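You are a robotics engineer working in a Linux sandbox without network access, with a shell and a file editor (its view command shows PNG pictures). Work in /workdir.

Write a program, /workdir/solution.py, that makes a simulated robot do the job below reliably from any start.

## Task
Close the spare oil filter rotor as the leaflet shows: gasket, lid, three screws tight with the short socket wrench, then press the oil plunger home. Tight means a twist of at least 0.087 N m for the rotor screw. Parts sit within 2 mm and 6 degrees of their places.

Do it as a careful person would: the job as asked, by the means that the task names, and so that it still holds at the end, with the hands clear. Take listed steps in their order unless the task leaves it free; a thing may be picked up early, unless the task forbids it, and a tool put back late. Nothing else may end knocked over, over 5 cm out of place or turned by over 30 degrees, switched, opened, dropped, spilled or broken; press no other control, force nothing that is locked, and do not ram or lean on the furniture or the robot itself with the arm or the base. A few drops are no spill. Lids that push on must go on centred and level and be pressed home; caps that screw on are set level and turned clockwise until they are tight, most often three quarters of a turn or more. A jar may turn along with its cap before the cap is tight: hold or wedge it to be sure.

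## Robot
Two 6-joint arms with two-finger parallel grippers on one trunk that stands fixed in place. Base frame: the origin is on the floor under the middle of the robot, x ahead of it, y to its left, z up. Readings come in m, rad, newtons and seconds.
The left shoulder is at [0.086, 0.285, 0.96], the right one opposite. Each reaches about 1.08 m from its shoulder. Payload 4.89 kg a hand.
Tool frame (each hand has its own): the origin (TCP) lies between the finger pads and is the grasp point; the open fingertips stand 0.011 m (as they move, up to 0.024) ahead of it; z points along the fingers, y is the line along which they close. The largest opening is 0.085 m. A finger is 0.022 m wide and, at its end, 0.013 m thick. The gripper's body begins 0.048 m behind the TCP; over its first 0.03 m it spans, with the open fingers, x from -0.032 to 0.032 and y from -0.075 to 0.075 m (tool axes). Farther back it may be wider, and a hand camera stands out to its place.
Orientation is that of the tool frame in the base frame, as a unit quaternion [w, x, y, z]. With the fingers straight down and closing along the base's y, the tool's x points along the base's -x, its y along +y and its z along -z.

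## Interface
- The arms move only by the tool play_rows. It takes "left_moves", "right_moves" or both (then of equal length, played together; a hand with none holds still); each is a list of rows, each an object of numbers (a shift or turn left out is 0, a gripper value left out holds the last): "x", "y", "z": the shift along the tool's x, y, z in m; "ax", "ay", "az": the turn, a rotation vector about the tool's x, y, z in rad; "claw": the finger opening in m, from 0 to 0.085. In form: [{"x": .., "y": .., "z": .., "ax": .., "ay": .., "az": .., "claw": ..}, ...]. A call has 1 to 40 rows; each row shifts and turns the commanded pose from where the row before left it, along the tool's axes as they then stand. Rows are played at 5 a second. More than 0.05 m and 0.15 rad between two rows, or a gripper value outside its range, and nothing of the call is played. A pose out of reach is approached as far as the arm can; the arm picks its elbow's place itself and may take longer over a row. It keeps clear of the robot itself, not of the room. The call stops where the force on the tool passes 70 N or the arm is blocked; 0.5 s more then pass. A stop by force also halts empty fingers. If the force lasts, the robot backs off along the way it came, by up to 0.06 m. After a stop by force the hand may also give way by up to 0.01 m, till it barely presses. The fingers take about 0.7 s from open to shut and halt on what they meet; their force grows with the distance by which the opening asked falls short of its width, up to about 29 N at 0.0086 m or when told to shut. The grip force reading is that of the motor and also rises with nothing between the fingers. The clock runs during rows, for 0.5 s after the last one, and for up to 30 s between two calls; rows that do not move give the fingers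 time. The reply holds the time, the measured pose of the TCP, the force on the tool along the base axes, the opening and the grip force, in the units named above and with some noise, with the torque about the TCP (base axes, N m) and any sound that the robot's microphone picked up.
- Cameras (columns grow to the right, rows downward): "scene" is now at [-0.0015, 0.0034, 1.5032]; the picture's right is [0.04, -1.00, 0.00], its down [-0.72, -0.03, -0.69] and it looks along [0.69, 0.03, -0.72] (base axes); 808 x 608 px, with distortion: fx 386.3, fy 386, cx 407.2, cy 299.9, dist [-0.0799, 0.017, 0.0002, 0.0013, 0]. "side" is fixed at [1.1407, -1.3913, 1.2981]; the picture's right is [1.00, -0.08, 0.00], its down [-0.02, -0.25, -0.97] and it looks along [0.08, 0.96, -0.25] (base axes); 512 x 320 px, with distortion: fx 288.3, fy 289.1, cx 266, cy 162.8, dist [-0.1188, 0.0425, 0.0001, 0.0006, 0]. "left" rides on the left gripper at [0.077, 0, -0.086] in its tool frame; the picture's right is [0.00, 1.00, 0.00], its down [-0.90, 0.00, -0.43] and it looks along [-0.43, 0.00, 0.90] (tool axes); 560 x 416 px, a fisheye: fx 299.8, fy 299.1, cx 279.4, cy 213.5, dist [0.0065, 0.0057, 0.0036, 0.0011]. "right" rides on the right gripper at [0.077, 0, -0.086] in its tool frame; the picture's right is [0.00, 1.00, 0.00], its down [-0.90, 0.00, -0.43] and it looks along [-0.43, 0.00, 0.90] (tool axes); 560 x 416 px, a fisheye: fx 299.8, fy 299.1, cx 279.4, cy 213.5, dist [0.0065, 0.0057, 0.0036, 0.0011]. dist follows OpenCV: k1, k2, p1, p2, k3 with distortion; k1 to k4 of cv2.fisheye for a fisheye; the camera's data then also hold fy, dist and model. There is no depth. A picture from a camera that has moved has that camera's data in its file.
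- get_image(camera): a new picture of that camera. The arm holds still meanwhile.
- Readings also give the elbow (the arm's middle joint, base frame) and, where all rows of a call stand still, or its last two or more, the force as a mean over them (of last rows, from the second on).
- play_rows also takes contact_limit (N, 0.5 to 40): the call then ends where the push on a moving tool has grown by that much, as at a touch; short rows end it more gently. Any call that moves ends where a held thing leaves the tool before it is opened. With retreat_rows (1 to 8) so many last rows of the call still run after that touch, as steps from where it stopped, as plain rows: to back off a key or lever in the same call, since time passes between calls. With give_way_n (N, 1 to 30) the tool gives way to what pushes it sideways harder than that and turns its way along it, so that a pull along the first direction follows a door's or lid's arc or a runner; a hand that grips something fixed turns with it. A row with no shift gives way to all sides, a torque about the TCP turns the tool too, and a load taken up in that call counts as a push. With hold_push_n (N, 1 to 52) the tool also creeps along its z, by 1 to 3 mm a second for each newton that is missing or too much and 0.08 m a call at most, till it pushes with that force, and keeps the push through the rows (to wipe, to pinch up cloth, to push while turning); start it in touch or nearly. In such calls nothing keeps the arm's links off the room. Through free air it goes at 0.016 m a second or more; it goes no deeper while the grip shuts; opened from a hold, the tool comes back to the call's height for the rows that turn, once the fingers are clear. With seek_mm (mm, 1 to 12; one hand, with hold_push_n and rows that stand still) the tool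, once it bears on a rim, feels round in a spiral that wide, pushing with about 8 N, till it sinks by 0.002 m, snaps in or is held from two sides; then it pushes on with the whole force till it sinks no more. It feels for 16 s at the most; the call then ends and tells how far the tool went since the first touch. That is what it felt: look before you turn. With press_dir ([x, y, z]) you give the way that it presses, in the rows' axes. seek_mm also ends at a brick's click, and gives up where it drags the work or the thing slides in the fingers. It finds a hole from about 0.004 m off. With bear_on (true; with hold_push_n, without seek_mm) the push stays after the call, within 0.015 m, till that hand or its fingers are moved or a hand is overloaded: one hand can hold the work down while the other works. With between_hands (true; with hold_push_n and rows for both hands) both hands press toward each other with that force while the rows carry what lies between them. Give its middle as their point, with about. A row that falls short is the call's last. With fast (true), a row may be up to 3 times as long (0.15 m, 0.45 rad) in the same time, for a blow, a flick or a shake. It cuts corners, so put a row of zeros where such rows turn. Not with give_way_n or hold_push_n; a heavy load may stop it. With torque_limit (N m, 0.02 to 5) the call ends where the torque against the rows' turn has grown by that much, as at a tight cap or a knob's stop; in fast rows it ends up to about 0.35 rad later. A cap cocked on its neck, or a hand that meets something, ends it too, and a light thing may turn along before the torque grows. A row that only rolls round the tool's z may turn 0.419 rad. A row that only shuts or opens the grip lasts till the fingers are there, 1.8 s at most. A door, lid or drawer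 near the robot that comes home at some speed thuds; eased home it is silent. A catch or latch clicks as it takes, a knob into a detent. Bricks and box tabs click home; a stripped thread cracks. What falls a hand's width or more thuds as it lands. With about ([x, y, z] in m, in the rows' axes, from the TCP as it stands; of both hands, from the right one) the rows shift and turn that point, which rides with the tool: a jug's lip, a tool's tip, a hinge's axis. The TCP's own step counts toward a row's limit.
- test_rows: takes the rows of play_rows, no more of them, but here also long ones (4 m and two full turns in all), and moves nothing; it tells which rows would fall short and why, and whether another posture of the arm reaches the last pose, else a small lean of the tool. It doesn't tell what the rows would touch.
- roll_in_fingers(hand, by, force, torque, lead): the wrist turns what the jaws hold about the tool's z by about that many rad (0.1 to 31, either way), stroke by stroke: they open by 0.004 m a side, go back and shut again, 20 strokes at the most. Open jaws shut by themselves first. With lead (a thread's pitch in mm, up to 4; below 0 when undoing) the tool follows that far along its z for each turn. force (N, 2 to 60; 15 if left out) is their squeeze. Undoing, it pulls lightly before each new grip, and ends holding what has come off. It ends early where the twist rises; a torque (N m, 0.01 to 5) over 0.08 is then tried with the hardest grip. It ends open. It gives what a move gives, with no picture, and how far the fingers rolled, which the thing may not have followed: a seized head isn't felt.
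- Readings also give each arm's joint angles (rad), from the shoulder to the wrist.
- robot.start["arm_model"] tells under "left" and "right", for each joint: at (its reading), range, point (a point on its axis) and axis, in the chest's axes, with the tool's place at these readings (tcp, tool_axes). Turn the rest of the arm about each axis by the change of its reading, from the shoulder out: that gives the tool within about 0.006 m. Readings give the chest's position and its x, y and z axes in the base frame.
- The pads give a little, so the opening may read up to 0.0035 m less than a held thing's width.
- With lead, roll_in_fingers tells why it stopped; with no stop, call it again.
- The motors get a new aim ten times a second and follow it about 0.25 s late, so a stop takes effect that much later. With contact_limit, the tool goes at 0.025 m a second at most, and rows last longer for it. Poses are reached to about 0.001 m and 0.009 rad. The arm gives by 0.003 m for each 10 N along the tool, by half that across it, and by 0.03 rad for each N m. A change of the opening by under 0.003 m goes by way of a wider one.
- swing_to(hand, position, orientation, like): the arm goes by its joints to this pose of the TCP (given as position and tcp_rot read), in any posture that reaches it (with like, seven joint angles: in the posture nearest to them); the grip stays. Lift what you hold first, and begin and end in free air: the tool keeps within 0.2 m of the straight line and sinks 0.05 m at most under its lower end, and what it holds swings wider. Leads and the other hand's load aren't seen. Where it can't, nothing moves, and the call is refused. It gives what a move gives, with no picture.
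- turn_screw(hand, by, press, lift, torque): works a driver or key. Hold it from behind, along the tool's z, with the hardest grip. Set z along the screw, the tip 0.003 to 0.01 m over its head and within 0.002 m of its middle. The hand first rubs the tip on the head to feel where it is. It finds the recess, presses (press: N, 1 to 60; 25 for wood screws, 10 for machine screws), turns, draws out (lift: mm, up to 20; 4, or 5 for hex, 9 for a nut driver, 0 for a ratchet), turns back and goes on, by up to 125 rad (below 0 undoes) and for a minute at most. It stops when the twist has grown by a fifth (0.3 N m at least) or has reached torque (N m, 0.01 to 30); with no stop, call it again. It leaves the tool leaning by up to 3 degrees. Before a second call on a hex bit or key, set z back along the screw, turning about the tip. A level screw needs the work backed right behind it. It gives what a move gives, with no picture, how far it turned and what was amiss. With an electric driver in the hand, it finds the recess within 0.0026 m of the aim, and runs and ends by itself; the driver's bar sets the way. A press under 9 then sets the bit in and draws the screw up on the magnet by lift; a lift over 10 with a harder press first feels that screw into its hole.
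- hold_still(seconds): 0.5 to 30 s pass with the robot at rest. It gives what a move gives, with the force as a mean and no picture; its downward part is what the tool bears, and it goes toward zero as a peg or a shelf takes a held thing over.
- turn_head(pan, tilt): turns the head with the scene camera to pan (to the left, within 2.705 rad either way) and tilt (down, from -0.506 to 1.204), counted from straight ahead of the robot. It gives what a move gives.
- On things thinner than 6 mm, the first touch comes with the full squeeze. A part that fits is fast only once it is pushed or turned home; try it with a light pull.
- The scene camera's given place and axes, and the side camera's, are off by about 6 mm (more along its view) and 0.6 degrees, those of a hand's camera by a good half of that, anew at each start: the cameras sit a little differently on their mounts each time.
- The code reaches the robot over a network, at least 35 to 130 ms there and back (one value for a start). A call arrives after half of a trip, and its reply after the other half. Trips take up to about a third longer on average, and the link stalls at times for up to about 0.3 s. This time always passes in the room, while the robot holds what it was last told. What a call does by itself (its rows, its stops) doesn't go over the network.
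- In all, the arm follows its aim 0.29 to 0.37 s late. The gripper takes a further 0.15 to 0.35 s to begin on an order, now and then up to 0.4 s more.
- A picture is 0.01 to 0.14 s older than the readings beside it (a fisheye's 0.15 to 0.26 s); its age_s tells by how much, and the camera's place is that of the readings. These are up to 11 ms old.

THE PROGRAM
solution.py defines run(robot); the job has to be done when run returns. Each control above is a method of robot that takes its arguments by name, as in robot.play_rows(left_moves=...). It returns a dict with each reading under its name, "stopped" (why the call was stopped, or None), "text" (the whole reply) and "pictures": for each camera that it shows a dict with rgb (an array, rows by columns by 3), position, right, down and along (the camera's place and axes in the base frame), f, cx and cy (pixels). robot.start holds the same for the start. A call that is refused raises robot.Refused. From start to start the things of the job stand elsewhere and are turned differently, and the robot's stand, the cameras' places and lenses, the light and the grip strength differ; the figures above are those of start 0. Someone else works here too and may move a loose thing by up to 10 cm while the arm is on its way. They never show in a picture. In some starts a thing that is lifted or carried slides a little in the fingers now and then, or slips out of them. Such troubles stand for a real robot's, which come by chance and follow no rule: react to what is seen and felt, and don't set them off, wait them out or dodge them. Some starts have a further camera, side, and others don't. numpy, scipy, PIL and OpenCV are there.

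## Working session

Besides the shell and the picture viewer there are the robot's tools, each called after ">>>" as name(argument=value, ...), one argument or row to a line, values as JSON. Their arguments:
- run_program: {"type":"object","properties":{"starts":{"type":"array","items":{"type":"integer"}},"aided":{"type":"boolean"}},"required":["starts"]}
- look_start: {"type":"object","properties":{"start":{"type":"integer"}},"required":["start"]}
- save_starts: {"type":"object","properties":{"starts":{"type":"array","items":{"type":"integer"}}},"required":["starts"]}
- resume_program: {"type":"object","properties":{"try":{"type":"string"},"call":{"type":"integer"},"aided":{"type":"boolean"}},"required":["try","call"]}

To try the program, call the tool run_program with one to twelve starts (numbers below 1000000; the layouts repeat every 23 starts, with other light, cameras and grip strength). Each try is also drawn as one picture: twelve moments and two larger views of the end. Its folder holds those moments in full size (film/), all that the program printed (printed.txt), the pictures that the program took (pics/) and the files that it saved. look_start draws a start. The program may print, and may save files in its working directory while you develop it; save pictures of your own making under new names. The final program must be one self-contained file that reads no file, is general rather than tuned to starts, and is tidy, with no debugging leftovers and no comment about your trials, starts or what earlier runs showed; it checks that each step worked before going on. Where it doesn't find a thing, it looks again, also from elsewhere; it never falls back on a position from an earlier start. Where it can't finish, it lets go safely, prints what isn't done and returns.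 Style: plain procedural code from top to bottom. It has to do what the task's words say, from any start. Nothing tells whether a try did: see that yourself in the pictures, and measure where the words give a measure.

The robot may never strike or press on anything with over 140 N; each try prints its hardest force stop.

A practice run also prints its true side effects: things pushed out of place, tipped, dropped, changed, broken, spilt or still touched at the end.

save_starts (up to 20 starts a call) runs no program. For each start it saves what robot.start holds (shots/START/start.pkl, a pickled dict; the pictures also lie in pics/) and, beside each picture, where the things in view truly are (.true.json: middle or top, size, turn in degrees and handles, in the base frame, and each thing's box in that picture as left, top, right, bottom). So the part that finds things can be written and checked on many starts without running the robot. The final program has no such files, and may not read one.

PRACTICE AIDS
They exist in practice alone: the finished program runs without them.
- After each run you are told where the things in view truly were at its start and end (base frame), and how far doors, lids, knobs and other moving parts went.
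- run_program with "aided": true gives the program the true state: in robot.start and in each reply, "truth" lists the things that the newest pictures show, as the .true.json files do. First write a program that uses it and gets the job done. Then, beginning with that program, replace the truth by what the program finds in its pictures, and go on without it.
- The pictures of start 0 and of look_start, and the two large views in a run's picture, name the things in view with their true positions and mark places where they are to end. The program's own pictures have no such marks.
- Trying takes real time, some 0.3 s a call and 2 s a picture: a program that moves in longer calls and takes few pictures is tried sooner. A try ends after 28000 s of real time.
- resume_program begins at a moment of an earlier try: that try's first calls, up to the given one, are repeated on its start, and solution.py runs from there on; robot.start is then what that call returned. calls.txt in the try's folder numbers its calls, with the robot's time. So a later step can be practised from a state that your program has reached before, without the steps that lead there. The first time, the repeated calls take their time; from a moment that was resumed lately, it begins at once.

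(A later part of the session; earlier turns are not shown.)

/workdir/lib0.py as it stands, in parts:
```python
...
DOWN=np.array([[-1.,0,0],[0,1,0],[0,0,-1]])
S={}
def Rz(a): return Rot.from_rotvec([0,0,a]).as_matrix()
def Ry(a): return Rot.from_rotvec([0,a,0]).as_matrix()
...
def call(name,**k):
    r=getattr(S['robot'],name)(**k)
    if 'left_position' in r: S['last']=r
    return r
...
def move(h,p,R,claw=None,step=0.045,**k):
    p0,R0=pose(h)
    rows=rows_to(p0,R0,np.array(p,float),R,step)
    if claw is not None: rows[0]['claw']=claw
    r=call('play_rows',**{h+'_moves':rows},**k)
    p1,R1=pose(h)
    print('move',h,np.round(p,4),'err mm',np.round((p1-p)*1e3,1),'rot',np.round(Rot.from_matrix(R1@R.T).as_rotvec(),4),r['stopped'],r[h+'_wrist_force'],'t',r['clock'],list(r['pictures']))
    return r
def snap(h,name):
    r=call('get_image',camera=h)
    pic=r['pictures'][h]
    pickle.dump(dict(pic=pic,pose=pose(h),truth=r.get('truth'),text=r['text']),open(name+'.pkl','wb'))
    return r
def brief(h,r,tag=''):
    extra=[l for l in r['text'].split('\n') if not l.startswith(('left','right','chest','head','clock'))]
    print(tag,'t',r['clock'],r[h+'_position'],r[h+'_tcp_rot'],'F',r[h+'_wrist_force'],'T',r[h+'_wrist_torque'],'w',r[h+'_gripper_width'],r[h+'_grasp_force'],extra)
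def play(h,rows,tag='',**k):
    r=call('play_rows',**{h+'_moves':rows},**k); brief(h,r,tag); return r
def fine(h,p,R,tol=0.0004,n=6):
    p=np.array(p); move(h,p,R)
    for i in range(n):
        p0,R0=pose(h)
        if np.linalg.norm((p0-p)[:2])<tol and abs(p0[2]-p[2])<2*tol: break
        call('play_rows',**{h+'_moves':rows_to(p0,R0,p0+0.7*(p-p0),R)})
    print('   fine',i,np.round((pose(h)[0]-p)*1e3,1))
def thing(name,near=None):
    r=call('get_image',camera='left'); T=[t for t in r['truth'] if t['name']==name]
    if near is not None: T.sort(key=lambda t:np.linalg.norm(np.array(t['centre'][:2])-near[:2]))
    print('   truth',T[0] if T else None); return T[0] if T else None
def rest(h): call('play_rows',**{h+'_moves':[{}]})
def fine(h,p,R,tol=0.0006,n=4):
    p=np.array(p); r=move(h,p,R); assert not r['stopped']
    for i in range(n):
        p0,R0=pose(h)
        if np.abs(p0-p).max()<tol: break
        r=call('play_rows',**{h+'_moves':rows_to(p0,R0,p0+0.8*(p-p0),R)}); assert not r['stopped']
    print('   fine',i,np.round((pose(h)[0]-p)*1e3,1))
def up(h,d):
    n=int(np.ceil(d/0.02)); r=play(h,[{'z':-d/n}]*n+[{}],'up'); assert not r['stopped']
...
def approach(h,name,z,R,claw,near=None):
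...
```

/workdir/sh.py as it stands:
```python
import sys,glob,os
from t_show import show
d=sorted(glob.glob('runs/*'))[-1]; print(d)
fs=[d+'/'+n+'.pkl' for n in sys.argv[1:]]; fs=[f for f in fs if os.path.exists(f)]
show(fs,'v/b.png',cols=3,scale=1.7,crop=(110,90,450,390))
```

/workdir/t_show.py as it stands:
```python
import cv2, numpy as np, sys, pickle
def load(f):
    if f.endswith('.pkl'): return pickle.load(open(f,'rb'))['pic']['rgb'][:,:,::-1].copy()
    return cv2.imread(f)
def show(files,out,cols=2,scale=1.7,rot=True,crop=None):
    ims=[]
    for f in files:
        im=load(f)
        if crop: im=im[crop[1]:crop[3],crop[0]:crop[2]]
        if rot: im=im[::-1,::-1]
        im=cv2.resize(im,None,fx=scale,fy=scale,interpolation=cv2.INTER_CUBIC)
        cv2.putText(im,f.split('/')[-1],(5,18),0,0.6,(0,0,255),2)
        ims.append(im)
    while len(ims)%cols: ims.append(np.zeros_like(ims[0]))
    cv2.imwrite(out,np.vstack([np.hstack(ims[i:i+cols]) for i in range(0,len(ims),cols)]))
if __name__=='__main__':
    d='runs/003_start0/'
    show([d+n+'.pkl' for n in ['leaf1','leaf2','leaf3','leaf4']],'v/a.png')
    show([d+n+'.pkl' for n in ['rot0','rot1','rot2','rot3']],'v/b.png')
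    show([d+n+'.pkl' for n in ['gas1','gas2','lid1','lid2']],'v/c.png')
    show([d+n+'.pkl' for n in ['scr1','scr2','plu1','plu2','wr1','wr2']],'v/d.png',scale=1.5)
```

```bash
cd /workdir && ls runs runs/008_start0 && tail -n 60 runs/008_start0/printed.txt && tail -5 runs/008_start0/calls.txt && cat shots/0/pics/*left*.true.json | head -c 5000
```

```text
runs:
003_start0
004_start0
005_start0
006_start0
007_start0
008_start0

runs/008_start0:
calls.txt
film
film.png
g0.pkl
g1.pkl
g2.pkl
g4.pkl
l0.pkl
l1.pkl
l2.pkl
l3.pkl
l4.pkl
l5.pkl
pics
printed.txt
s0.pkl
s1.pkl
s2.pkl
s3.pkl
s4.pkl
solution.py
move right [ 0.55 -0.35  1.05] err mm [-1.9 -1.2 -0.5] rot [ 0.004 -0.002  0.   ] None [0.4, 0.3, -0.4] t 2.1 []
   truth {'name': 'rotor gasket', 'centre': [0.675, 0.23, 0.753], 'size': [0.074, 0.073, 0.002], 'yaw': -65.0, 'tilt': 0, 'foot_top_z': [0.752, 0.753]}
move left [0.675 0.23  0.824] err mm [-1.1  2.3 -0.5] rot [ 0.002  0.002 -0.002] None [-0.4, 0.0, 0.0] t 4.6 []
move left [0.675 0.23  0.782] err mm [-0.6 -0.7 -0.1] rot [ 0.     0.002 -0.002] None [0.3, -0.3, -0.5] t 5.5 []
   truth {'name': 'rotor gasket', 'centre': [0.675, 0.23, 0.753], 'size': [0.074, 0.073, 0.002], 'yaw': -65.0, 'tilt': 0, 'foot_top_z': [0.752, 0.753]}
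move left [0.675 0.23  0.764] err mm [-0.4 -0.8  0.1] rot [ 0.     0.    -0.002] None [0.4, 0.5, -1.1] t 6.6 []
   trim 2 [0.4 0.4 0.1]
   truth {'name': 'rotor gasket', 'centre': [0.675, 0.23, 0.753], 'size': [0.074, 0.073, 0.002], 'yaw': -65.0, 'tilt': 0, 'foot_top_z': [0.752, 0.753]}
grip t 9.8 [0.6754, 0.2303, 0.7642] [0.0, 0.001, 1.0, 0.0] F [-0.2, 0.3, 0.4] T [-0.02, -0.01, 0.0] w 0.0734 10.2 []
up t 11.6 [0.6764, 0.2318, 0.8445] [0.002, 0.001, 1.0, 0.0] F [0.2, -0.1, 0.5] T [0.0, 0.0, 0.0] w 0.0734 10.9 []
   truth {'name': 'rotor gasket', 'centre': [0.676, 0.232, 0.833], 'size': [0.074, 0.073, 0.002], 'yaw': -65.0, 'tilt': 0, 'foot_top_z': [0.832, 0.834]}
move left [0.735 0.07  0.822] err mm [ 1.1 -1.1  0.4] rot [-0.0035  0.0028  0.0031] None [-0.4, -0.8, 0.1] t 13.4 []
move left [0.735  0.07   0.8105] err mm [-1.2 -0.4 -0.1] rot [-0.0035  0.0028  0.0007] None [0.0, -0.3, 0.6] t 14.3 []
   trim 1 [ 0.  -0.5 -0.2]
   truth {'name': 'rotor gasket', 'centre': [0.734, 0.07, 0.799], 'size': [0.074, 0.073, 0.002], 'yaw': -90.0, 'tilt': 1, 'foot_top_z': [0.798, 0.8]}
open t 17.8 [0.735, 0.0694, 0.8103] [0.003, 0.216, 0.976, 0.004] F [0.4, 0.2, -1.2] T [0.03, -0.01, -0.03] w 0.0856 0.0 []
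up t 19.2 [0.7351, 0.069, 0.8498] [0.003, 0.216, 0.976, 0.004] F [0.4, -0.2, 0.1] T [-0.02, -0.01, 0.0] w 0.0856 0.0 []
   truth {'name': 'rotor gasket', 'centre': [0.735, 0.07, 0.793], 'size': [0.074, 0.073, 0.002], 'yaw': -89.0, 'tilt': 0, 'foot_top_z': [0.792, 0.793]}
   truth {'name': 'rotor lid', 'centre': [0.83, 0.254, 0.752], 'size': [0.074, 0.073, 0.024], 'yaw': -74.0, 'tilt': 0, 'foot_top_z': [0.74, 0.764]}
move left [0.83   0.254  0.8365] err mm [ 1.  -2.2  0.3] rot [-0.004  0.006 -0.002] None [0.1, 0.5, 0.4] t 21.2 []
move left [0.83   0.254  0.7945] err mm [0.4 1.4 0. ] rot [-0.002 -0.004 -0.004] None [0.2, -1.2, 0.3] t 22.2 []
   truth {'name': 'rotor lid', 'centre': [0.83, 0.254, 0.752], 'size': [0.074, 0.073, 0.024], 'yaw': -74.0, 'tilt': 0, 'foot_top_z': [0.74, 0.764]}
move left [0.83   0.254  0.7765] err mm [-0.6 -0.4 -0.8] rot [0.006 0.    0.004] None [-0.4, 0.2, -0.3] t 23.2 []
   trim 1 [ 0.4 -0.4  0.2]
   truth {'name': 'rotor lid', 'centre': [0.83, 0.254, 0.752], 'size': [0.074, 0.073, 0.024], 'yaw': -74.0, 'tilt': 0, 'foot_top_z': [0.74, 0.764]}
grip t 25.7 [0.8303, 0.2536, 0.7765] [0.0, -0.002, 1.0, -0.002] F [-1.4, 0.7, -0.3] T [0.0, -0.01, 0.02] w 0.0199 28.8 []
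up t 27.5 [0.8289, 0.255, 0.8563] [0.0, -0.002, 1.0, -0.002] F [-0.2, 0.2, -0.5] T [0.02, 0.0, 0.01] w 0.0199 28.5 []
   truth {'name': 'rotor lid', 'centre': [0.829, 0.255, 0.832], 'size': [0.074, 0.073, 0.024], 'yaw': -73.0, 'tilt': 0, 'foot_top_z': [0.82, 0.843]}
move left [0.735 0.07  0.852] err mm [-1.   0.7 -0.5] rot [-0.0001 -0.0006 -0.0083] None [0.8, -0.3, -1.4] t 29.5 []
move left [0.735 0.07  0.833] err mm [ 0.  -0.1 -0. ] rot [-0.0001 -0.0006  0.0016] None [-0.8, 0.8, -1.8] t 30.4 []
   trim 0 [ 0.  -0.1 -0. ]
   truth {'name': 'rotor lid', 'centre': [0.735, 0.07, 0.808], 'size': [0.074, 0.073, 0.024], 'yaw': -90.0, 'tilt': 0, 'foot_top_z': [0.796, 0.82]}
down t 33.6 [0.7353, 0.0697, 0.8247] [0.0, 0.145, 0.989, -0.002] F [0.0, 0.8, 0.0] T [0.0, -0.07, -0.02] w 0.0199 28.9 ["stopped in row 7 (left hand): the force on the tool changed by as much as was asked; the commanded pose now lies on the row's line, as far along as the tool got"]
   truth {'name': 'rotor lid', 'centre': [0.735, 0.07, 0.8], 'size': [0.074, 0.073, 0.024], 'yaw': -90.0, 'tilt': 0, 'foot_top_z': [0.788, 0.812]}
open t 35.2 [0.7353, 0.0697, 0.8248] [0.0, 0.145, 0.989, -0.002] F [0.9, 0.4, 0.4] T [0.0, 0.0, 0.02] w 0.0406 0.1 []
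up t 36.6 [0.7346, 0.0698, 0.8654] [0.0, 0.145, 0.989, -0.002] F [-0.2, -0.3, 0.8] T [-0.02, -0.03, 0.0] w 0.0406 0.2 []
   truth {'name': 'rotor lid', 'centre': [0.735, 0.07, 0.8], 'size': [0.074, 0.073, 0.024], 'yaw': -90.0, 'tilt': 0, 'foot_top_z': [0.788, 0.812]}
   truth {'name': 'rotor gasket', 'centre': [0.735, 0.07, 0.793], 'size': [0.074, 0.073, 0.002], 'yaw': -89.0, 'tilt': 0, 'foot_top_z': [0.792, 0.793]}
move left [0.795 0.07  0.842] err mm [ 0.4  0.7 -0.4] rot [0.006 0.006 0.   ] None [0.7, -0.2, 0.8] t 38.3 []
move left [0.65 0.12 0.85] err mm [-2.5 -1.1 -1.8] rot [ 0.    -0.008  0.006] None [-0.7, 0.6, 0.7] t 41.0 []
   truth {'name': 'rotor screw', 'centre': [0.613, 0.144, 0.748], 'size': [0.01, 0.01, 0.016], 'yaw': -158.0, 'tilt': 0, 'foot_top_z': [0.74, 0.756]}
   truth {'name': 'rotor screw', 'centre': [0.613, 0.144, 0.748], 'size': [0.01, 0.01, 0.016], 'yaw': -158.0, 'tilt': 0, 'foot_top_z': [0.74, 0.756]}
move left [0.613  0.144  0.8342] err mm [ 2.6 -0.5  0.9] rot [-0.002  -0.0004  0.0026] None [-0.6, 0.0, -0.6] t 42.6 []
move left [0.613  0.144  0.7922] err mm [ 0.2 -1.5  0.6] rot [-0.0011  0.0059 -0.0076] None [-0.7, -0.3, -0.5] t 43.6 []
   truth {'name': 'rotor screw', 'centre': [0.613, 0.144, 0.748], 'size': [0.01, 0.01, 0.016], 'yaw': -158.0, 'tilt': 0, 'foot_top_z': [0.74, 0.756]}
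move left [0.613  0.144  0.7742] err mm [-1.   1.6 -0.5] rot [ 0.0004 -0.002   0.0026] None [0.4, 0.0, -0.1] t 44.6 []
   trim 1 [ 0.3  0.5 -0.4]
   truth {'name': 'rotor screw', 'centre': [0.613, 0.144, 0.748], 'size': [0.01, 0.01, 0.016], 'yaw': -158.0, 'tilt': 0, 'foot_top_z': [0.74, 0.756]}
grip t 47.4 [0.6132, 0.1445, 0.7737] [0.001, -0.192, 0.981, 0.0] F [0.3, 1.0, 1.0] T [-0.02, -0.01, -0.08] w 0.0081 29.1 []
up t 49.2 [0.6131, 0.1434, 0.8429] [0.001, -0.192, 0.981, 0.0] F [-0.6, -1.0, -0.1] T [0.0, 0.02, 0.01] w 0.0081 28.3 []
   truth {'name': 'rotor screw', 'centre': [0.613, 0.143, 0.817], 'size': [0.01, 0.01, 0.016], 'yaw': -158.0, 'tilt': 0, 'foot_top_z': [0.809, 0.825]}
move left [0.721  0.0942 0.847 ] err mm [ 1.3  0.8 -1.7] rot [0.0014 0.0024 0.0003] None [-0.6, -0.7, 0.5] t 50.9 []
move left [0.721  0.0942 0.833 ] err mm [-1.6 -0.3  1. ] rot [-0.0005  0.0019  0.0003] None [-0.6, 0.9, 0.1] t 51.8 []
   trim 2 [-0.1 -0.1  0.2]
   truth {'name': 'rotor screw', 'centre': [0.721, 0.094, 0.807], 'size': [0.01, 0.01, 0.016], 'yaw': -150.0, 'tilt': 1, 'foot_top_z': [0.799, 0.815]}
down t 56.6 [0.721, 0.0944, 0.8258] [0.004, -0.259, 0.966, -0.001] F [0.8, 0.5, 0.5] T [0.04, 0.0, -0.03] w 0.0081 28.3 ["stopped in row 10 (left hand): the force on the tool changed by as much as was asked; the commanded pose now lies on the row's line, as far along as the tool got"]
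   truth {'name': 'rotor screw', 'centre': [0.721, 0.094, 0.8], 'size': [0.01, 0.01, 0.016], 'yaw': -151.0, 'tilt': 0, 'foot_top_z': [0.792, 0.808]}
   truth {'name': 'rotor lid', 'centre': [0.735, 0.07, 0.8], 'size': [0.074, 0.073, 0.024], 'yaw': -90.0, 'tilt': 0, 'foot_top_z': [0.788, 0.812]}
73 54.0 s get_image
74 56.6 s play_rows
75 56.7 s get_image
76 56.8 s get_image
77 56.9 s get_image
{"time_s": 0.0, "things": [{"name": "rotor gasket", "centre": [0.675, 0.23, 0.753], "size": [0.074, 0.073, 0.002], "yaw": -65.0, "tilt": 0, "foot_top_z": [0.752, 0.753], "box": [143, 114, 192, 163]}, {"name": "rotor lid", "centre": [0.83, 0.254, 0.752], "size": [0.074, 0.073, 0.024], "yaw": -74.0, "tilt": 0, "foot_top_z": [0.74, 0.764], "box": [173, 207, 215, 246]}, {"name": "rotor screw", "centre": [0.613, 0.144, 0.748], "size": [0.01, 0.01, 0.016], "yaw": -158.0, "tilt": 0, "foot_top_z": [0.74, 0.756], "box": [111, 101, 120, 108]}, {"name": "rotor screw", "centre": [0.764, -0.12, 0.748], "size": [0.01, 0.01, 0.016], "yaw": 34.0, "tilt": 0, "foot_top_z": [0.74, 0.756], "box": [23, 194, 30, 199]}, {"name": "rotor screw", "centre": [0.627, 0.026, 0.748], "size": [0.01, 0.01, 0.016], "yaw": 7.0, "tilt": 0, "foot_top_z": [0.74, 0.756], "box": [58, 119, 66, 126]}, {"name": "oil plunger", "centre": [0.747, -0.076, 0.751], "size": [0.015, 0.015, 0.022], "yaw": -95.0, "tilt": 0, "foot_top_z": [0.74, 0.762], "box": [32, 184, 43, 194]}, {"name": "short socket wrench", "centre": [0.8, -0.13, 0.807], "size": [0.014, 0.1, 0.126], "yaw": 0.0, "tilt": 0, "foot_top_z": [0.744, 0.87], "box": [-24, 216, 23, 246]}]}
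```

View /workdir/start0/pics/000_scene.png

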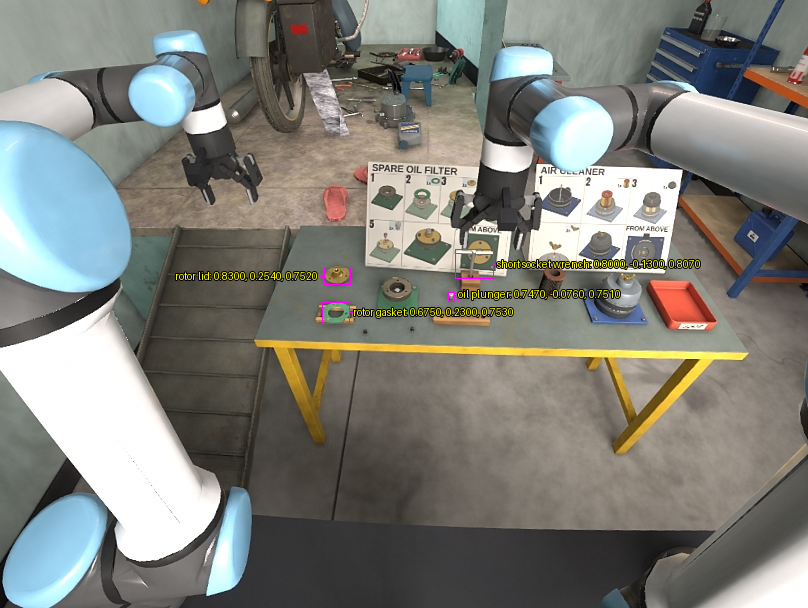

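```bash
cd /workdir && python -c "
from t_show import show
d='runs/003_start0/'
show([d+n+'.pkl' for n in ['leaf1','leaf2','leaf3','leaf4']],'v/a.png')
"; ls runs/003_start0
```

```text
calls.txt
film
film.png
gas1.pkl
gas2.pkl
leaf1.pkl
leaf2.pkl
leaf3.pkl
leaf4.pkl
lid1.pkl
lid2.pkl
pics
plu1.pkl
plu2.pkl
printed.txt
rot0.pkl
rot1.pkl
rot2.pkl
rot3.pkl
scr1.pkl
scr2.pkl
solution.py
wr1.pkl
wr2.pkl
```

View /workdir/v/a.png

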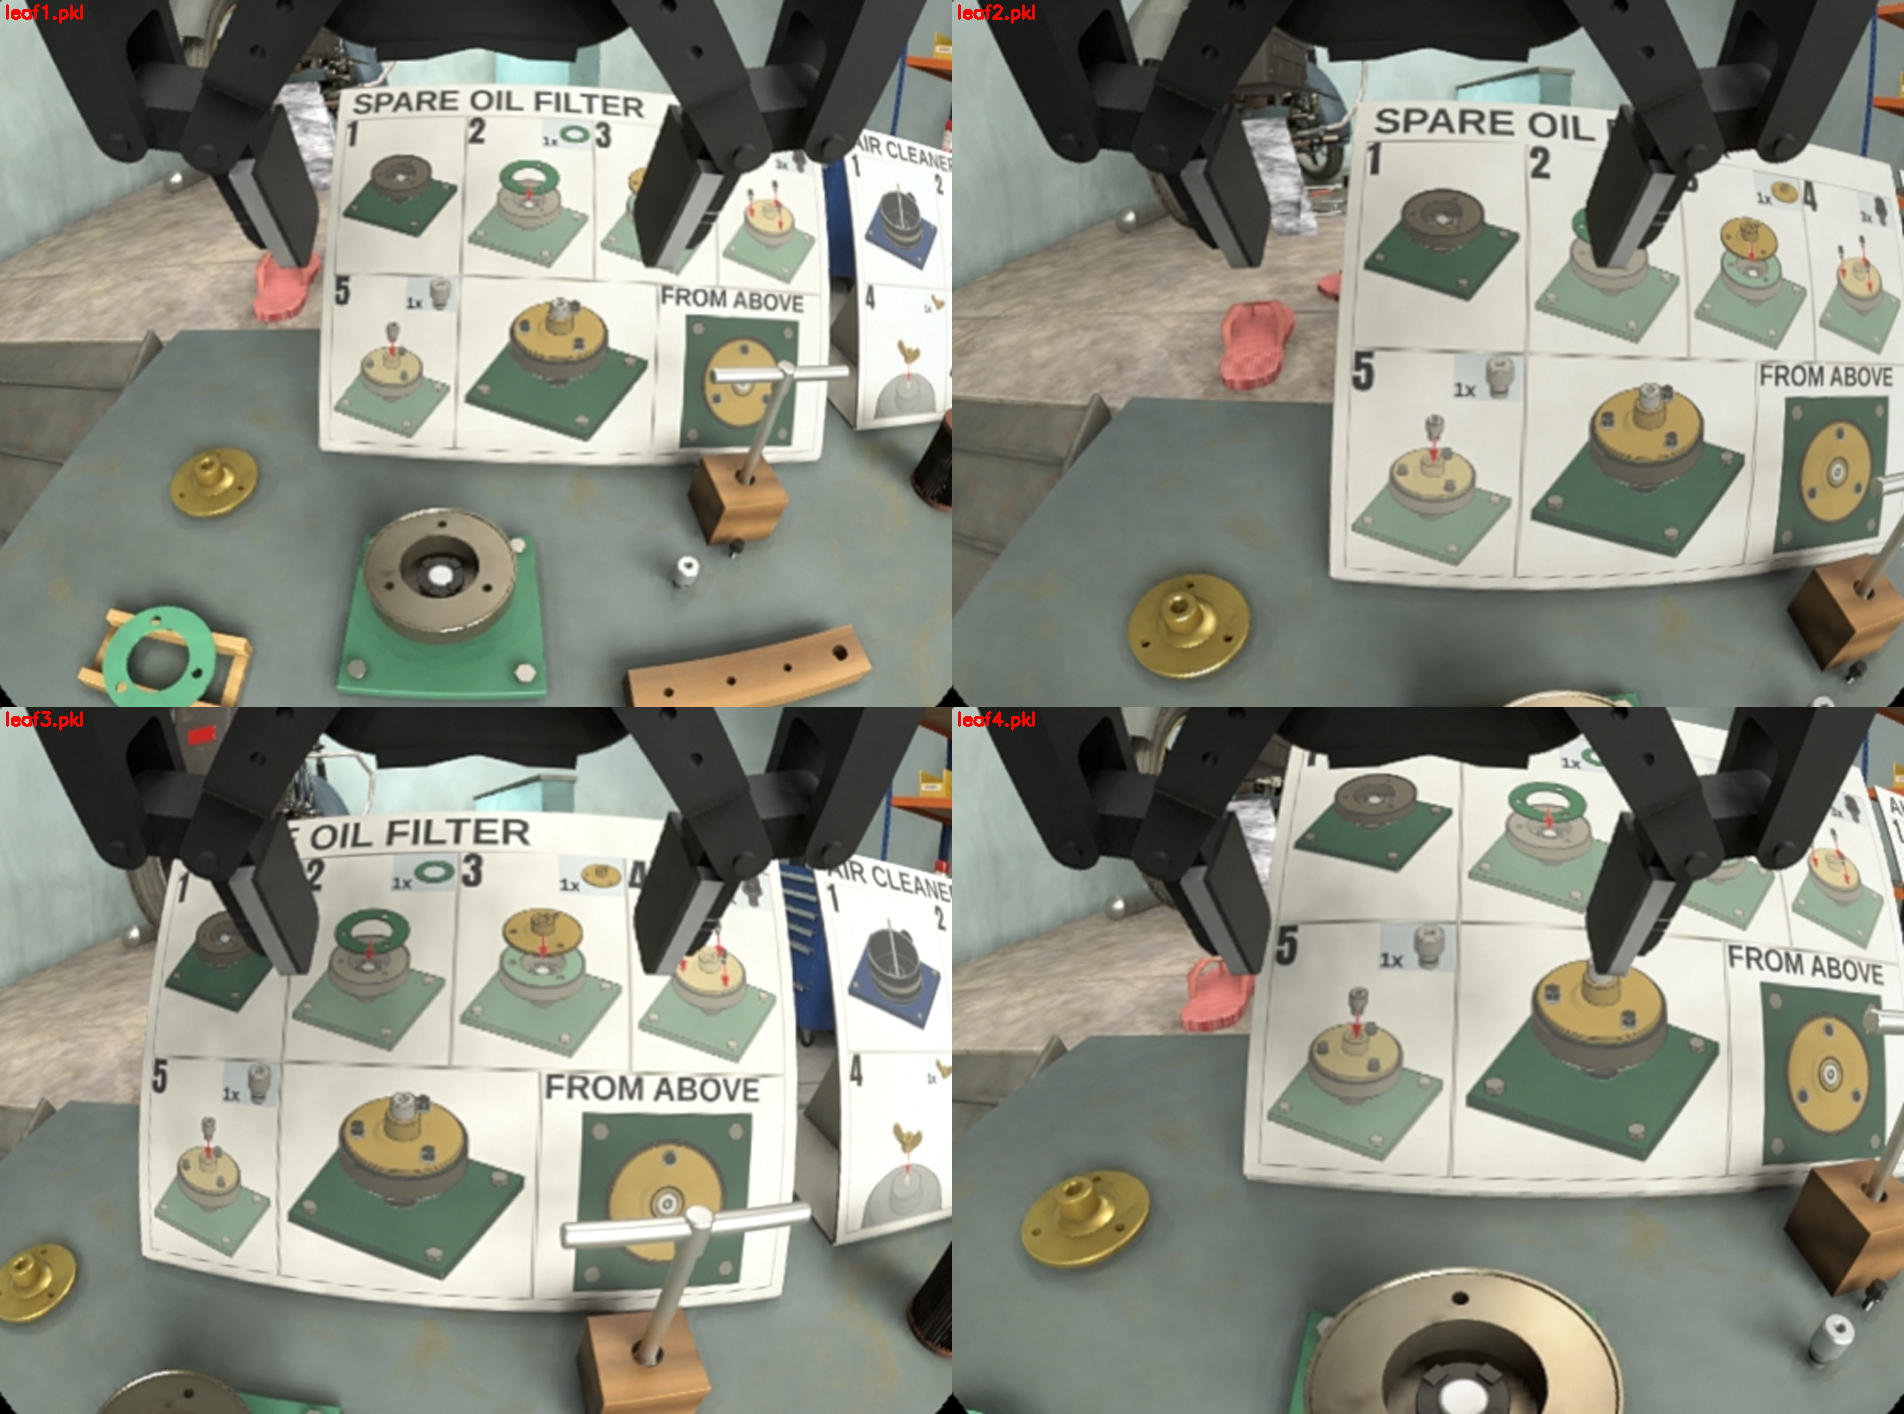

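```bash
cd /workdir && cat lib0.py > solution.py && cat >> solution.py <<'EOF'
def run(robot):
    S['robot']=robot; S['last']=robot.start
    h='left'
    c=np.array([0.735,0.070,0.792])
    hole=c+[-0.014,0.02425,0]
    r=call('roll_in_fingers',hand=h,by=4.0,lead=0.8,force=10); brief(h,r,'roll'); print(r['text']); snap(h,'r0'); thing('rotor screw',hole); thing('rotor lid')
    play(h,[{'claw':0.02}],'open'); up(h,0.05); snap(h,'r1'); thing('rotor screw',hole)
    # second screw, only released
    move(h,[0.65,0.03,0.86],DOWN)
    t=thing('rotor screw',[0.627,0.026])
    R=Rz(np.radians((t['yaw']+30)%60-30))@DOWN
    approach(h,'rotor screw',0.7502+0.024,R,0.025,[0.627,0.026])
    r=play(h,[{'claw':0.0}],'grip'); assert r['left_gripper_width']>0.004
    up(h,0.07)
    hole=c+[-0.014,-0.02425,0]
    R=Rz(np.radians(-30))@DOWN
    move(h,hole+[0,0,0.055],R); fine(h,hole+[0,0,0.041],R); thing('rotor screw',hole)
    play(h,[{'z':0.001}]*14,'down',contact_limit=3); thing('rotor screw',hole); thing('rotor lid')
    play(h,[{'claw':0.02}],'open'); up(h,0.05); snap(h,'r2'); thing('rotor screw',hole)
    # third by right hand
    move(h,[0.65,0.35,1.0],DOWN)
    h='right'
    move(h,[0.70,-0.12,0.93],DOWN); snap(h,'w0')
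    print(call('get_image',camera='right')['truth'])
EOF
```

```text
(no output)
```

>>> resume_program(
  try="008_start0",
  call=77,
  aided=true,
)

```text
start 0: the program ran to its end; ended at 106 s after 32 calls; force stops 0; side effects: none; picture: runs/009_start0/film.png
truly, at the start (base frame, m): rotor gasket middle [0.675, 0.23, 0.753], turned -65.0 degrees; rotor lid middle [0.83, 0.254, 0.752], turned -74.0 degrees; rotor screw middle [0.613, 0.144, 0.748], turned -158.0 degrees; rotor screw middle [0.764, -0.12, 0.748], turned 34.0 degrees; rotor screw middle [0.627, 0.026, 0.748], turned 7.0 degrees; oil plunger middle [0.747, -0.076, 0.751], turned -95.0 degrees; short socket wrench middle [0.8, -0.13, 0.807], turned 0.0 degrees
truly, at the end (base frame, m): rotor gasket middle [0.735, 0.07, 0.793], turned -89.0 degrees; rotor lid middle [0.735, 0.071, 0.8], turned -90.0 degrees; rotor screw middle [0.721, 0.094, 0.8], turned 179.0 degrees; rotor screw middle [0.764, -0.12, 0.748], turned 34.0 degrees; rotor screw middle [0.721, 0.046, 0.8], turned -29.0 degrees; oil plunger middle [0.747, -0.076, 0.751], turned -95.0 degrees; short socket wrench middle [0.8, -0.13, 0.807], turned 0.0 degrees; oil filter leaflet middle [0.957, -0.039, 0.873], turned -94.0 degrees; clogged air filter middle [0.79, -0.355, 0.775], turned -90.0 degrees; wing nut middle [0.735, -0.52, 0.851], turned -90.0 degrees; air cleaner cover middle [0.735, -0.52, 0.814], turned -90.0 degrees
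 got"]
   truth {'name': 'rotor screw', 'centre': [0.721, 0.046, 0.8], 'size': [0.01, 0.01, 0.016], 'yaw': -30.0, 'tilt': 0, 'foot_top_z': [0.792, 0.808]}
   truth {'name': 'rotor lid', 'centre': [0.736, 0.07, 0.8], 'size': [0.074, 0.073, 0.024], 'yaw': -90.0, 'tilt': 0, 'foot_top_z': [0.788, 0.812]}
open t 99.0 [0.7203, 0.0448, 0.826] [0.001, 0.261, 0.965, 0.0] F [-1.3, -2.6, 1.2] T [-0.03, 0.03, 0.02] w 0.0198 0.0 []
up t 100.6 [0.7197, 0.0468, 0.8768] [0.001, 0.261, 0.965, 0.001] F [-0.5, 0.4, 0.8] T [-0.03, 0.04, 0.03] w 0.0198 0.1 []
   truth {'name': 'rotor screw', 'centre': [0.721, 0.046, 0.8], 'size': [0.01, 0.01, 0.016], 'yaw': -29.0, 'tilt': 0, 'foot_top_z': [0.792, 0.808]}
move left [0.65 0.35 1.  ] err mm [ 3.2 -0.5  0.8] rot [-0.006 -0.006  0.   ] None [-0.2, 0.2, -0.5] t 103.1 []
move right [ 0.7  -0.12  0.93] err mm [-0.8 -0.5  2. ] rot [0.002 0.    0.   ] None [-1.3, 1.0, -0.3] t 106.2 []
[{'name': 'rotor gasket', 'centre': [0.735, 0.07, 0.793], 'size': [0.074, 0.073, 0.002], 'yaw': -89.0, 'tilt': 0, 'foot_top_z': [0.792, 0.793]}, {'name': 'rotor lid', 'centre': [0.735, 0.071, 0.8], 'size': [0.074, 0.073, 0.024], 'yaw': -90.0, 'tilt': 0, 'foot_top_z': [0.788, 0.812]}, {'name': 'rotor screw', 'centre': [0.721, 0.094, 0.8], 'size': [0.01, 0.01, 0.016], 'yaw': 179.0, 'tilt': 0, 'foot_top_z': [0.792, 0.808]}, {'name': 'rotor screw', 'centre': [0.764, -0.12, 0.748], 'size': [0.01, 0.01, 0.016], 'yaw': 34.0, 'tilt': 0, 'foot_top_z': [0.74, 0.756]}, {'name': 'rotor screw', 'centre': [0.721, 0.046, 0.8], 'size': [0.01, 0.01, 0.016], 'yaw': -29.0, 'tilt': 0, 'foot_top_z': [0.792, 0.808]}, {'name': 'oil plunger', 'centre': [0.747, -0.076, 0.751], 'size': [0.015, 0.015, 0.022], 'yaw': -95.0, 'tilt': 0, 'foot_top_z': [0.74, 0.762]}, {'name': 'short socket wrench', 'centre':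 [0.8, -0.13, 0.807], 'size': [0.014, 0.1, 0.126], 'yaw': 0.0, 'tilt': 0, 'foot_top_z': [0.744, 0.87]}, {'name': 'oil filter leaflet', 'centre': [0.957, -0.039, 0.873], 'size': [0.42, 0.193, 0.265], 'yaw': -94.0, 'tilt': 0, 'foot_top_z': [0.74, 1.005]}, {'name': 'clogged air filter', 'centre': [0.79, -0.355, 0.775], 'size': [0.057, 0.057, 0.07], 'yaw': -90.0, 'tilt': 0, 'foot_top_z': [0.74, 0.81]}, {'name': 'wing nut', 'centre': [0.735, -0.52, 0.851], 'size': [0.038, 0.015, 0.018], 'yaw': -90.0, 'tilt': 0, 'foot_top_z': [0.842, 0.86]}, {'name': 'air cleaner cover', 'centre': [0.735, -0.52, 0.814], 'size': [0.104, 0.104, 0.055], 'yaw': -90.0, 'tilt': 0, 'foot_top_z': [0.787, 0.842]}]
```

```bash
cd /workdir && head -n 45 runs/009_start0/printed.txt | cut -c1-600; cat runs/009_start0/calls.txt | tail -3; python sh.py r0 r1 r2 w0
```

```text
roll t 79.0 [0.7179, 0.0949, 0.8314] [0.002, -0.492, 0.87, -0.003] F [0.5, 0.3, -0.2] T [0.0, -0.01, -0.03] w 0.0 23.0 ['fingers rolled: 0.489', 'strokes: 1', 'stopped: the grip shut on nothing']
clock: 79.0
left_position: [0.7179, 0.0949, 0.8314]
left_tcp_rot: [0.002, -0.492, 0.87, -0.003]
left_wrist_force: [0.5, 0.3, -0.2]
left_mean force: [-0.19, -0.12, 0.56]
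left_wrist_torque: [0.0, -0.01, -0.03]
left_gripper_width: 0.0
left_grasp_force: 23.0
left_joint angles: [0.276, 0.733, 0.0, 1.382, 2.121, 1.571, 1.306]
left_elbow: [0.3323, 0.3326, 1.2763]
right_position: [0.548, -0.3505, 1.0495]
right_tcp_rot: [0.001, 0.0, 1.0, 0.001]
right_wrist_force: [-0.1, 0.0, -0.5]
right_mean force: [0.03, -0.09, -0.1]
right_wrist_torque: [0.0, 0.01, -0.02]
right_gripper_width: 0.0852
right_grasp_force: 0.0
right_joint angles: [-0.134, -0.016, 0.0, 1.827, 1.812, 1.569, -0.134]
right_elbow: [0.0555, -0.4124, 1.3852]
chest position: [-0.0001, 0.0, 0.96]
chest axes: [[1.0, 0.0, 0.0], [0.0, 1.0, 0.0], [0.0, 0.0, 1.0]]
head pan, tilt: [0.04, 0.805]
fingers rolled: 0.489
strokes: 1
stopped: the grip shut on nothing
   truth {'name': 'rotor screw', 'centre': [0.627, 0.026, 0.748], 'size': [0.01, 0.01, 0.016], 'yaw': 7.0, 'tilt': 0, 'foot_top_z': [0.74, 0.756]}
   truth {'name': 'rotor lid', 'centre': [0.736, 0.07, 0.8], 'size': [0.074, 0.073, 0.024], 'yaw': -89.0, 'tilt': 0, 'foot_top_z': [0.788, 0.812]}
open t 80.6 [0.7179, 0.0948, 0.834] [0.003, -0.493, 0.87, -0.005] F [-1.2, 0.6, 6.7] T [-0.1, -0.04, -0.01] w 0.0199 0.0 []
up t 82.2 [0.7168, 0.0948, 0.8806] [0.002, -0.492, 0.87, -0.002] F [0.4, -0.4, -0.6] T [0.04, 0.0, -0.01] w 0.0199 0.2 []
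   truth {'name': 'rotor screw', 'centre': [0.721, 0.094, 0.8], 'size': [0.01, 0.01, 0.016], 'yaw': 179.0, 'tilt': 0, 'foot_top_z': [0.792, 0.808]}
move left [0.65 0.03 0.86] err mm [2.1 1.2 1.1] rot [-0.004  0.002  0.002] None [-0.2, 0.1, 0.6] t 84.8 []
   truth {'name': 'rotor screw', 'centre': [0.627, 0.026, 0.748], 'size': [0.01, 0.01, 0.016], 'yaw': 7.0, 'tilt': 0, 'foot_top_z': [0.74, 0.756]}
   truth {'name': 'rotor screw', 'centre': [0.627, 0.026, 0.748], 'size': [0.01, 0.01, 0.016], 'yaw': 7.0, 'tilt': 0, 'foot_top_z': [0.74, 0.756]}
move left [0.627  0.026  0.8342] err mm [-0.3 -1.5  1.1] rot [ 0.0024 -0.0059 -0.0021] None [0.0, -0.1, 0.2] t 86.6 []
move left [0.627  0.026  0.7922] err mm [-1.   1.1 -0.1] rot [ 0.0018  0.0041 -0.0021] None [-0.5, -0.3, -0.1] t 87.6 []
   truth {'name': 'rotor screw', 'centre': [0.627, 0.026, 0.748], 'size': [0.01, 0.01, 0.016], 'yaw': 7.0, 'tilt': 0, 'foot_top_z': [0.74, 0.756]}
move left [0.627  0.026  0.7742] err mm [ 0.1 -0.4 -0.3] rot [ 0.0018  0.0041 -0.0021] None [-0.6, 0.1, -0.2] t 88.6 []
   trim 0 [ 0.1 -0.4 -0.3]
   truth {'name': 'rotor screw', 'centre': [0.627, 0.026, 0.748], 'size': [0.01, 0.01, 0.016], 'yaw': 7.0, 'tilt': 0, 'foot_top_z': [0.74, 0.756]}
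grip t 90.3 [0.627, 0.0257, 0.7737] [-0.002, -0.06, 0.998, 0.001] F [-0.3, 0.1, 0.4] T [-0.02, 0.0, 0.01] w 0.0079 28.7 []
up t 92.0 [0.6269, 0.0257, 0.8429] [-0.002, -0.06, 0.998, 0.001] F [0.5, 0.2, -0.4] T [-0.05, 0.02, 0.01] w 0.0079 29.4 []
move left [0.721  0.0458 0.847 ] err mm [ 0.2  0.1 -0.3] rot [ 0.0014 -0.0024  0.006 ] None [-0.3, 0.1, -0.2] t 93.8 []
move left [0.721  0.0458 0.833 ] err mm [-0.2  0.2  0.2] rot [ 0.0009 -0.0044 -0.0047] None [-0.9, 1.3, -0.3] t 94.8 []
   trim 0 [-0.2  0.2  0.2]
107 106.2 s play_rows
108 106.3 s get_image
109 106.4 s get_image
runs/009_start0
```

View /workdir/v/b.png

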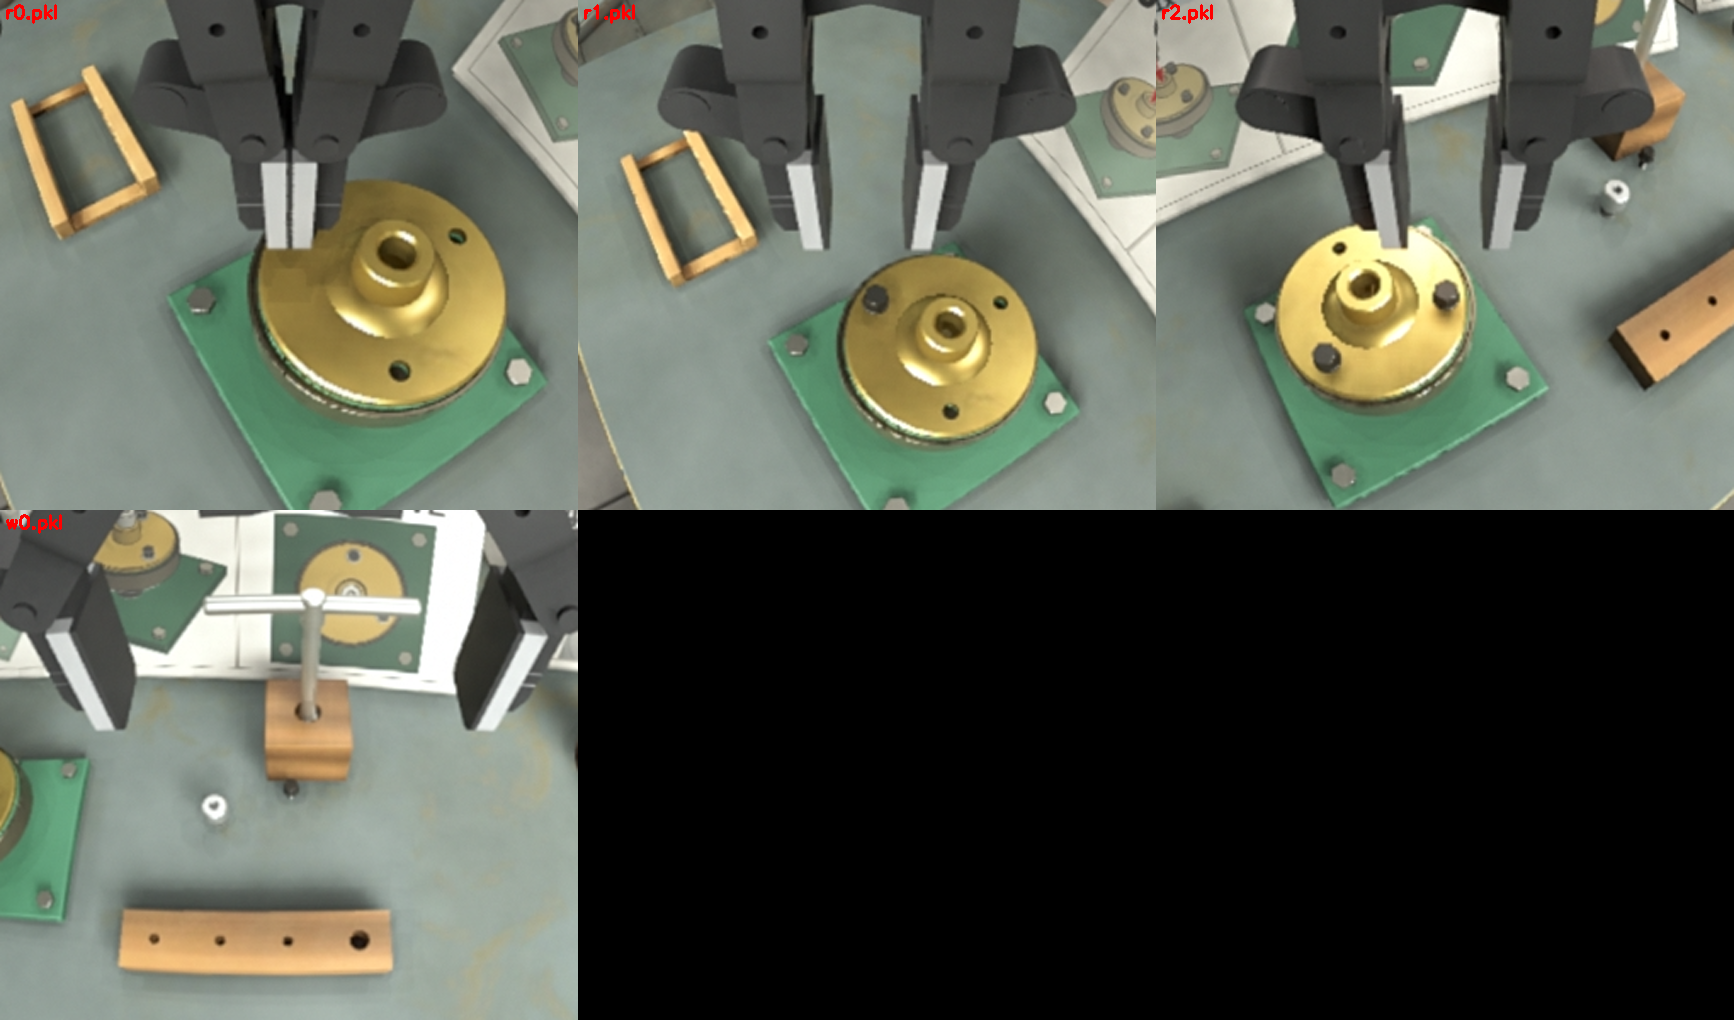

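```bash
cd /workdir && cat lib0.py > solution.py && cat >> solution.py <<'EOF'
def tr(name,h='right'):
    r=call('get_image',camera=h); print('   truth',[t for t in r['truth'] if name in t['name']])
def run(robot):
    S['robot']=robot; S['last']=robot.start
    h='right'
    c=np.array([0.735,0.070,0.792])
    R=Rz(np.radians(-90))@DOWN
    move(h,[0.80,-0.13,0.94],R,claw=0.03); rest(h); snap(h,'w1')
    fine(h,[0.80,-0.13,0.90],R); snap(h,'w2')
    fine(h,[0.80,-0.13,0.86],R); snap(h,'w3')
    play(h,[{'claw':0.0}],'grip'); snap(h,'w4'); tr('wrench')
    up(h,0.085); snap(h,'w5'); tr('wrench')
    hole=c+[-0.014,-0.02425,0]
    move(h,[hole[0],hole[1],0.95],R)
    move('left',[0.62,0.2,0.87],Rz(np.radians(-55))@Ry(-0.5)@DOWN); rest('left'); snap('left','w6l')
    fine(h,[hole[0],hole[1],0.808+0.116+0.005],R); snap(h,'w6'); snap('left','w7l'); tr('wrench','left')
    r=call('turn_screw',hand=h,by=60,press=10,lift=9,torque=0.13); brief(h,r,'turn'); print(r['text']); snap(h,'w8'); snap('left','w8l'); tr('','left')
EOF
```

```text
(no output)
```

>>> resume_program(
  try="009_start0",
  call=109,
  aided=true,
)

```text
start 0: the program crashed; ended at 121 s after 16 calls; force stops 0; side effects: none; picture: runs/010_start0/film.png
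truly, at the start (base frame, m): rotor gasket middle [0.675, 0.23, 0.753], turned -65.0 degrees; rotor lid middle [0.83, 0.254, 0.752], turned -74.0 degrees; rotor screw middle [0.613, 0.144, 0.748], turned -158.0 degrees; rotor screw middle [0.764, -0.12, 0.748], turned 34.0 degrees; rotor screw middle [0.627, 0.026, 0.748], turned 7.0 degrees; oil plunger middle [0.747, -0.076, 0.751], turned -95.0 degrees; short socket wrench middle [0.8, -0.13, 0.807], turned 0.0 degrees
truly, at the end (base frame, m): rotor gasket middle [0.736, 0.07, 0.793], turned -88.0 degrees; rotor lid middle [0.735, 0.07, 0.8], turned -90.0 degrees; rotor screw middle [0.721, 0.094, 0.8], turned 179.0 degrees; rotor screw middle [0.764, -0.12, 0.748], turned 34.0 degrees; rotor screw middle [0.721, 0.046, 0.8], turned -30.0 degrees; oil plunger middle [0.747, -0.076, 0.751], turned -95.0 degrees; short socket wrench middle [0.799, -0.13, 0.807], turned 1.0 degrees; oil filter leaflet middle [0.957, -0.039, 0.873], turned -94.0 degrees; clogged air filter middle [0.79, -0.355, 0.775], turned -90.0 degrees; wing nut middle [0.735, -0.52, 0.851], turned -90.0 degrees; air cleaner cover middle [0.735, -0.52, 0.814], turned -90.0 degrees; air cleaner leaflet middle [0.976, -0.52, 0.873], turned -90.0 degrees
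move right [ 0.8  -0.13  0.94] err mm [ 1.4 -0.6 -1.2] rot [-0.      0.0028 -0.0028] None [-0.1, -0.7, 0.4] t 109.3 []
move right [ 0.8  -0.13  0.9 ] err mm [ 0.   0.9 -0.6] rot [-0.0014  0.0014 -0.0014] None [-0.1, -0.2, -0.3] t 111.3 []
   trim 1 [ 0.  -0.1 -0.6]
move right [ 0.8  -0.13  0.86] err mm [-0.7 -0.1  0.7] rot [ 0.     -0.0028  0.0071] None [0.2, 0.7, -0.6] t 113.3 []
   trim 4 [-0.4 -0.4  0.9]
grip t 118.8 [0.7997, -0.1304, 0.8607] [0.001, 0.708, 0.706, 0.001] F [-0.4, 0.0, 0.4] T [0.0, -0.03, 0.02] w 0.0119 28.4 []
   truth [{'name': 'short socket wrench', 'centre': [0.8, -0.13, 0.807], 'size': [0.014, 0.1, 0.126], 'yaw': 0.0, 'tilt': 0, 'foot_top_z': [0.744, 0.87]}]
up t 121.0 [0.798, -0.1304, 0.945] [0.001, 0.708, 0.706, 0.001] F [-0.3, -0.4, -0.4] T [-0.01, 0.0, -0.03] w 0.0001 22.6 ['stopped in row 6 (right hand): the held thing left the tool; the commanded pose is now the measured one']
Traceback (most recent call last):
  File "solution.py", line 91, in run
    up(h,0.085); snap(h,'w5'); tr('wrench')
    ~~^^^^^^^^^
  File "solution.py", line 62, in up
    n=int(np.ceil(d/0.02)); r=play(h,[{'z':-d/n}]*n+[{}],'up'); assert not r['stopped']
                                                                       ^^^^^^^^^^^^^^^^
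AssertionError
```

```bash
cd /workdir && python sh.py w1 w2 w3 w4; cat runs/010_start0/calls.txt | tail -18
```

```text
runs/010_start0
108 106.0 s get_image
109 106.1 s get_image
110 109.3 s play_rows
111 110.2 s play_rows
112 110.3 s get_image
113 111.3 s play_rows
114 112.2 s play_rows
115 112.3 s get_image
116 113.3 s play_rows
117 114.3 s play_rows
118 115.2 s play_rows
119 116.2 s play_rows
120 117.1 s play_rows
121 117.2 s get_image
122 118.8 s play_rows
123 118.9 s get_image
124 119.0 s get_image
125 121.0 s play_rows
```

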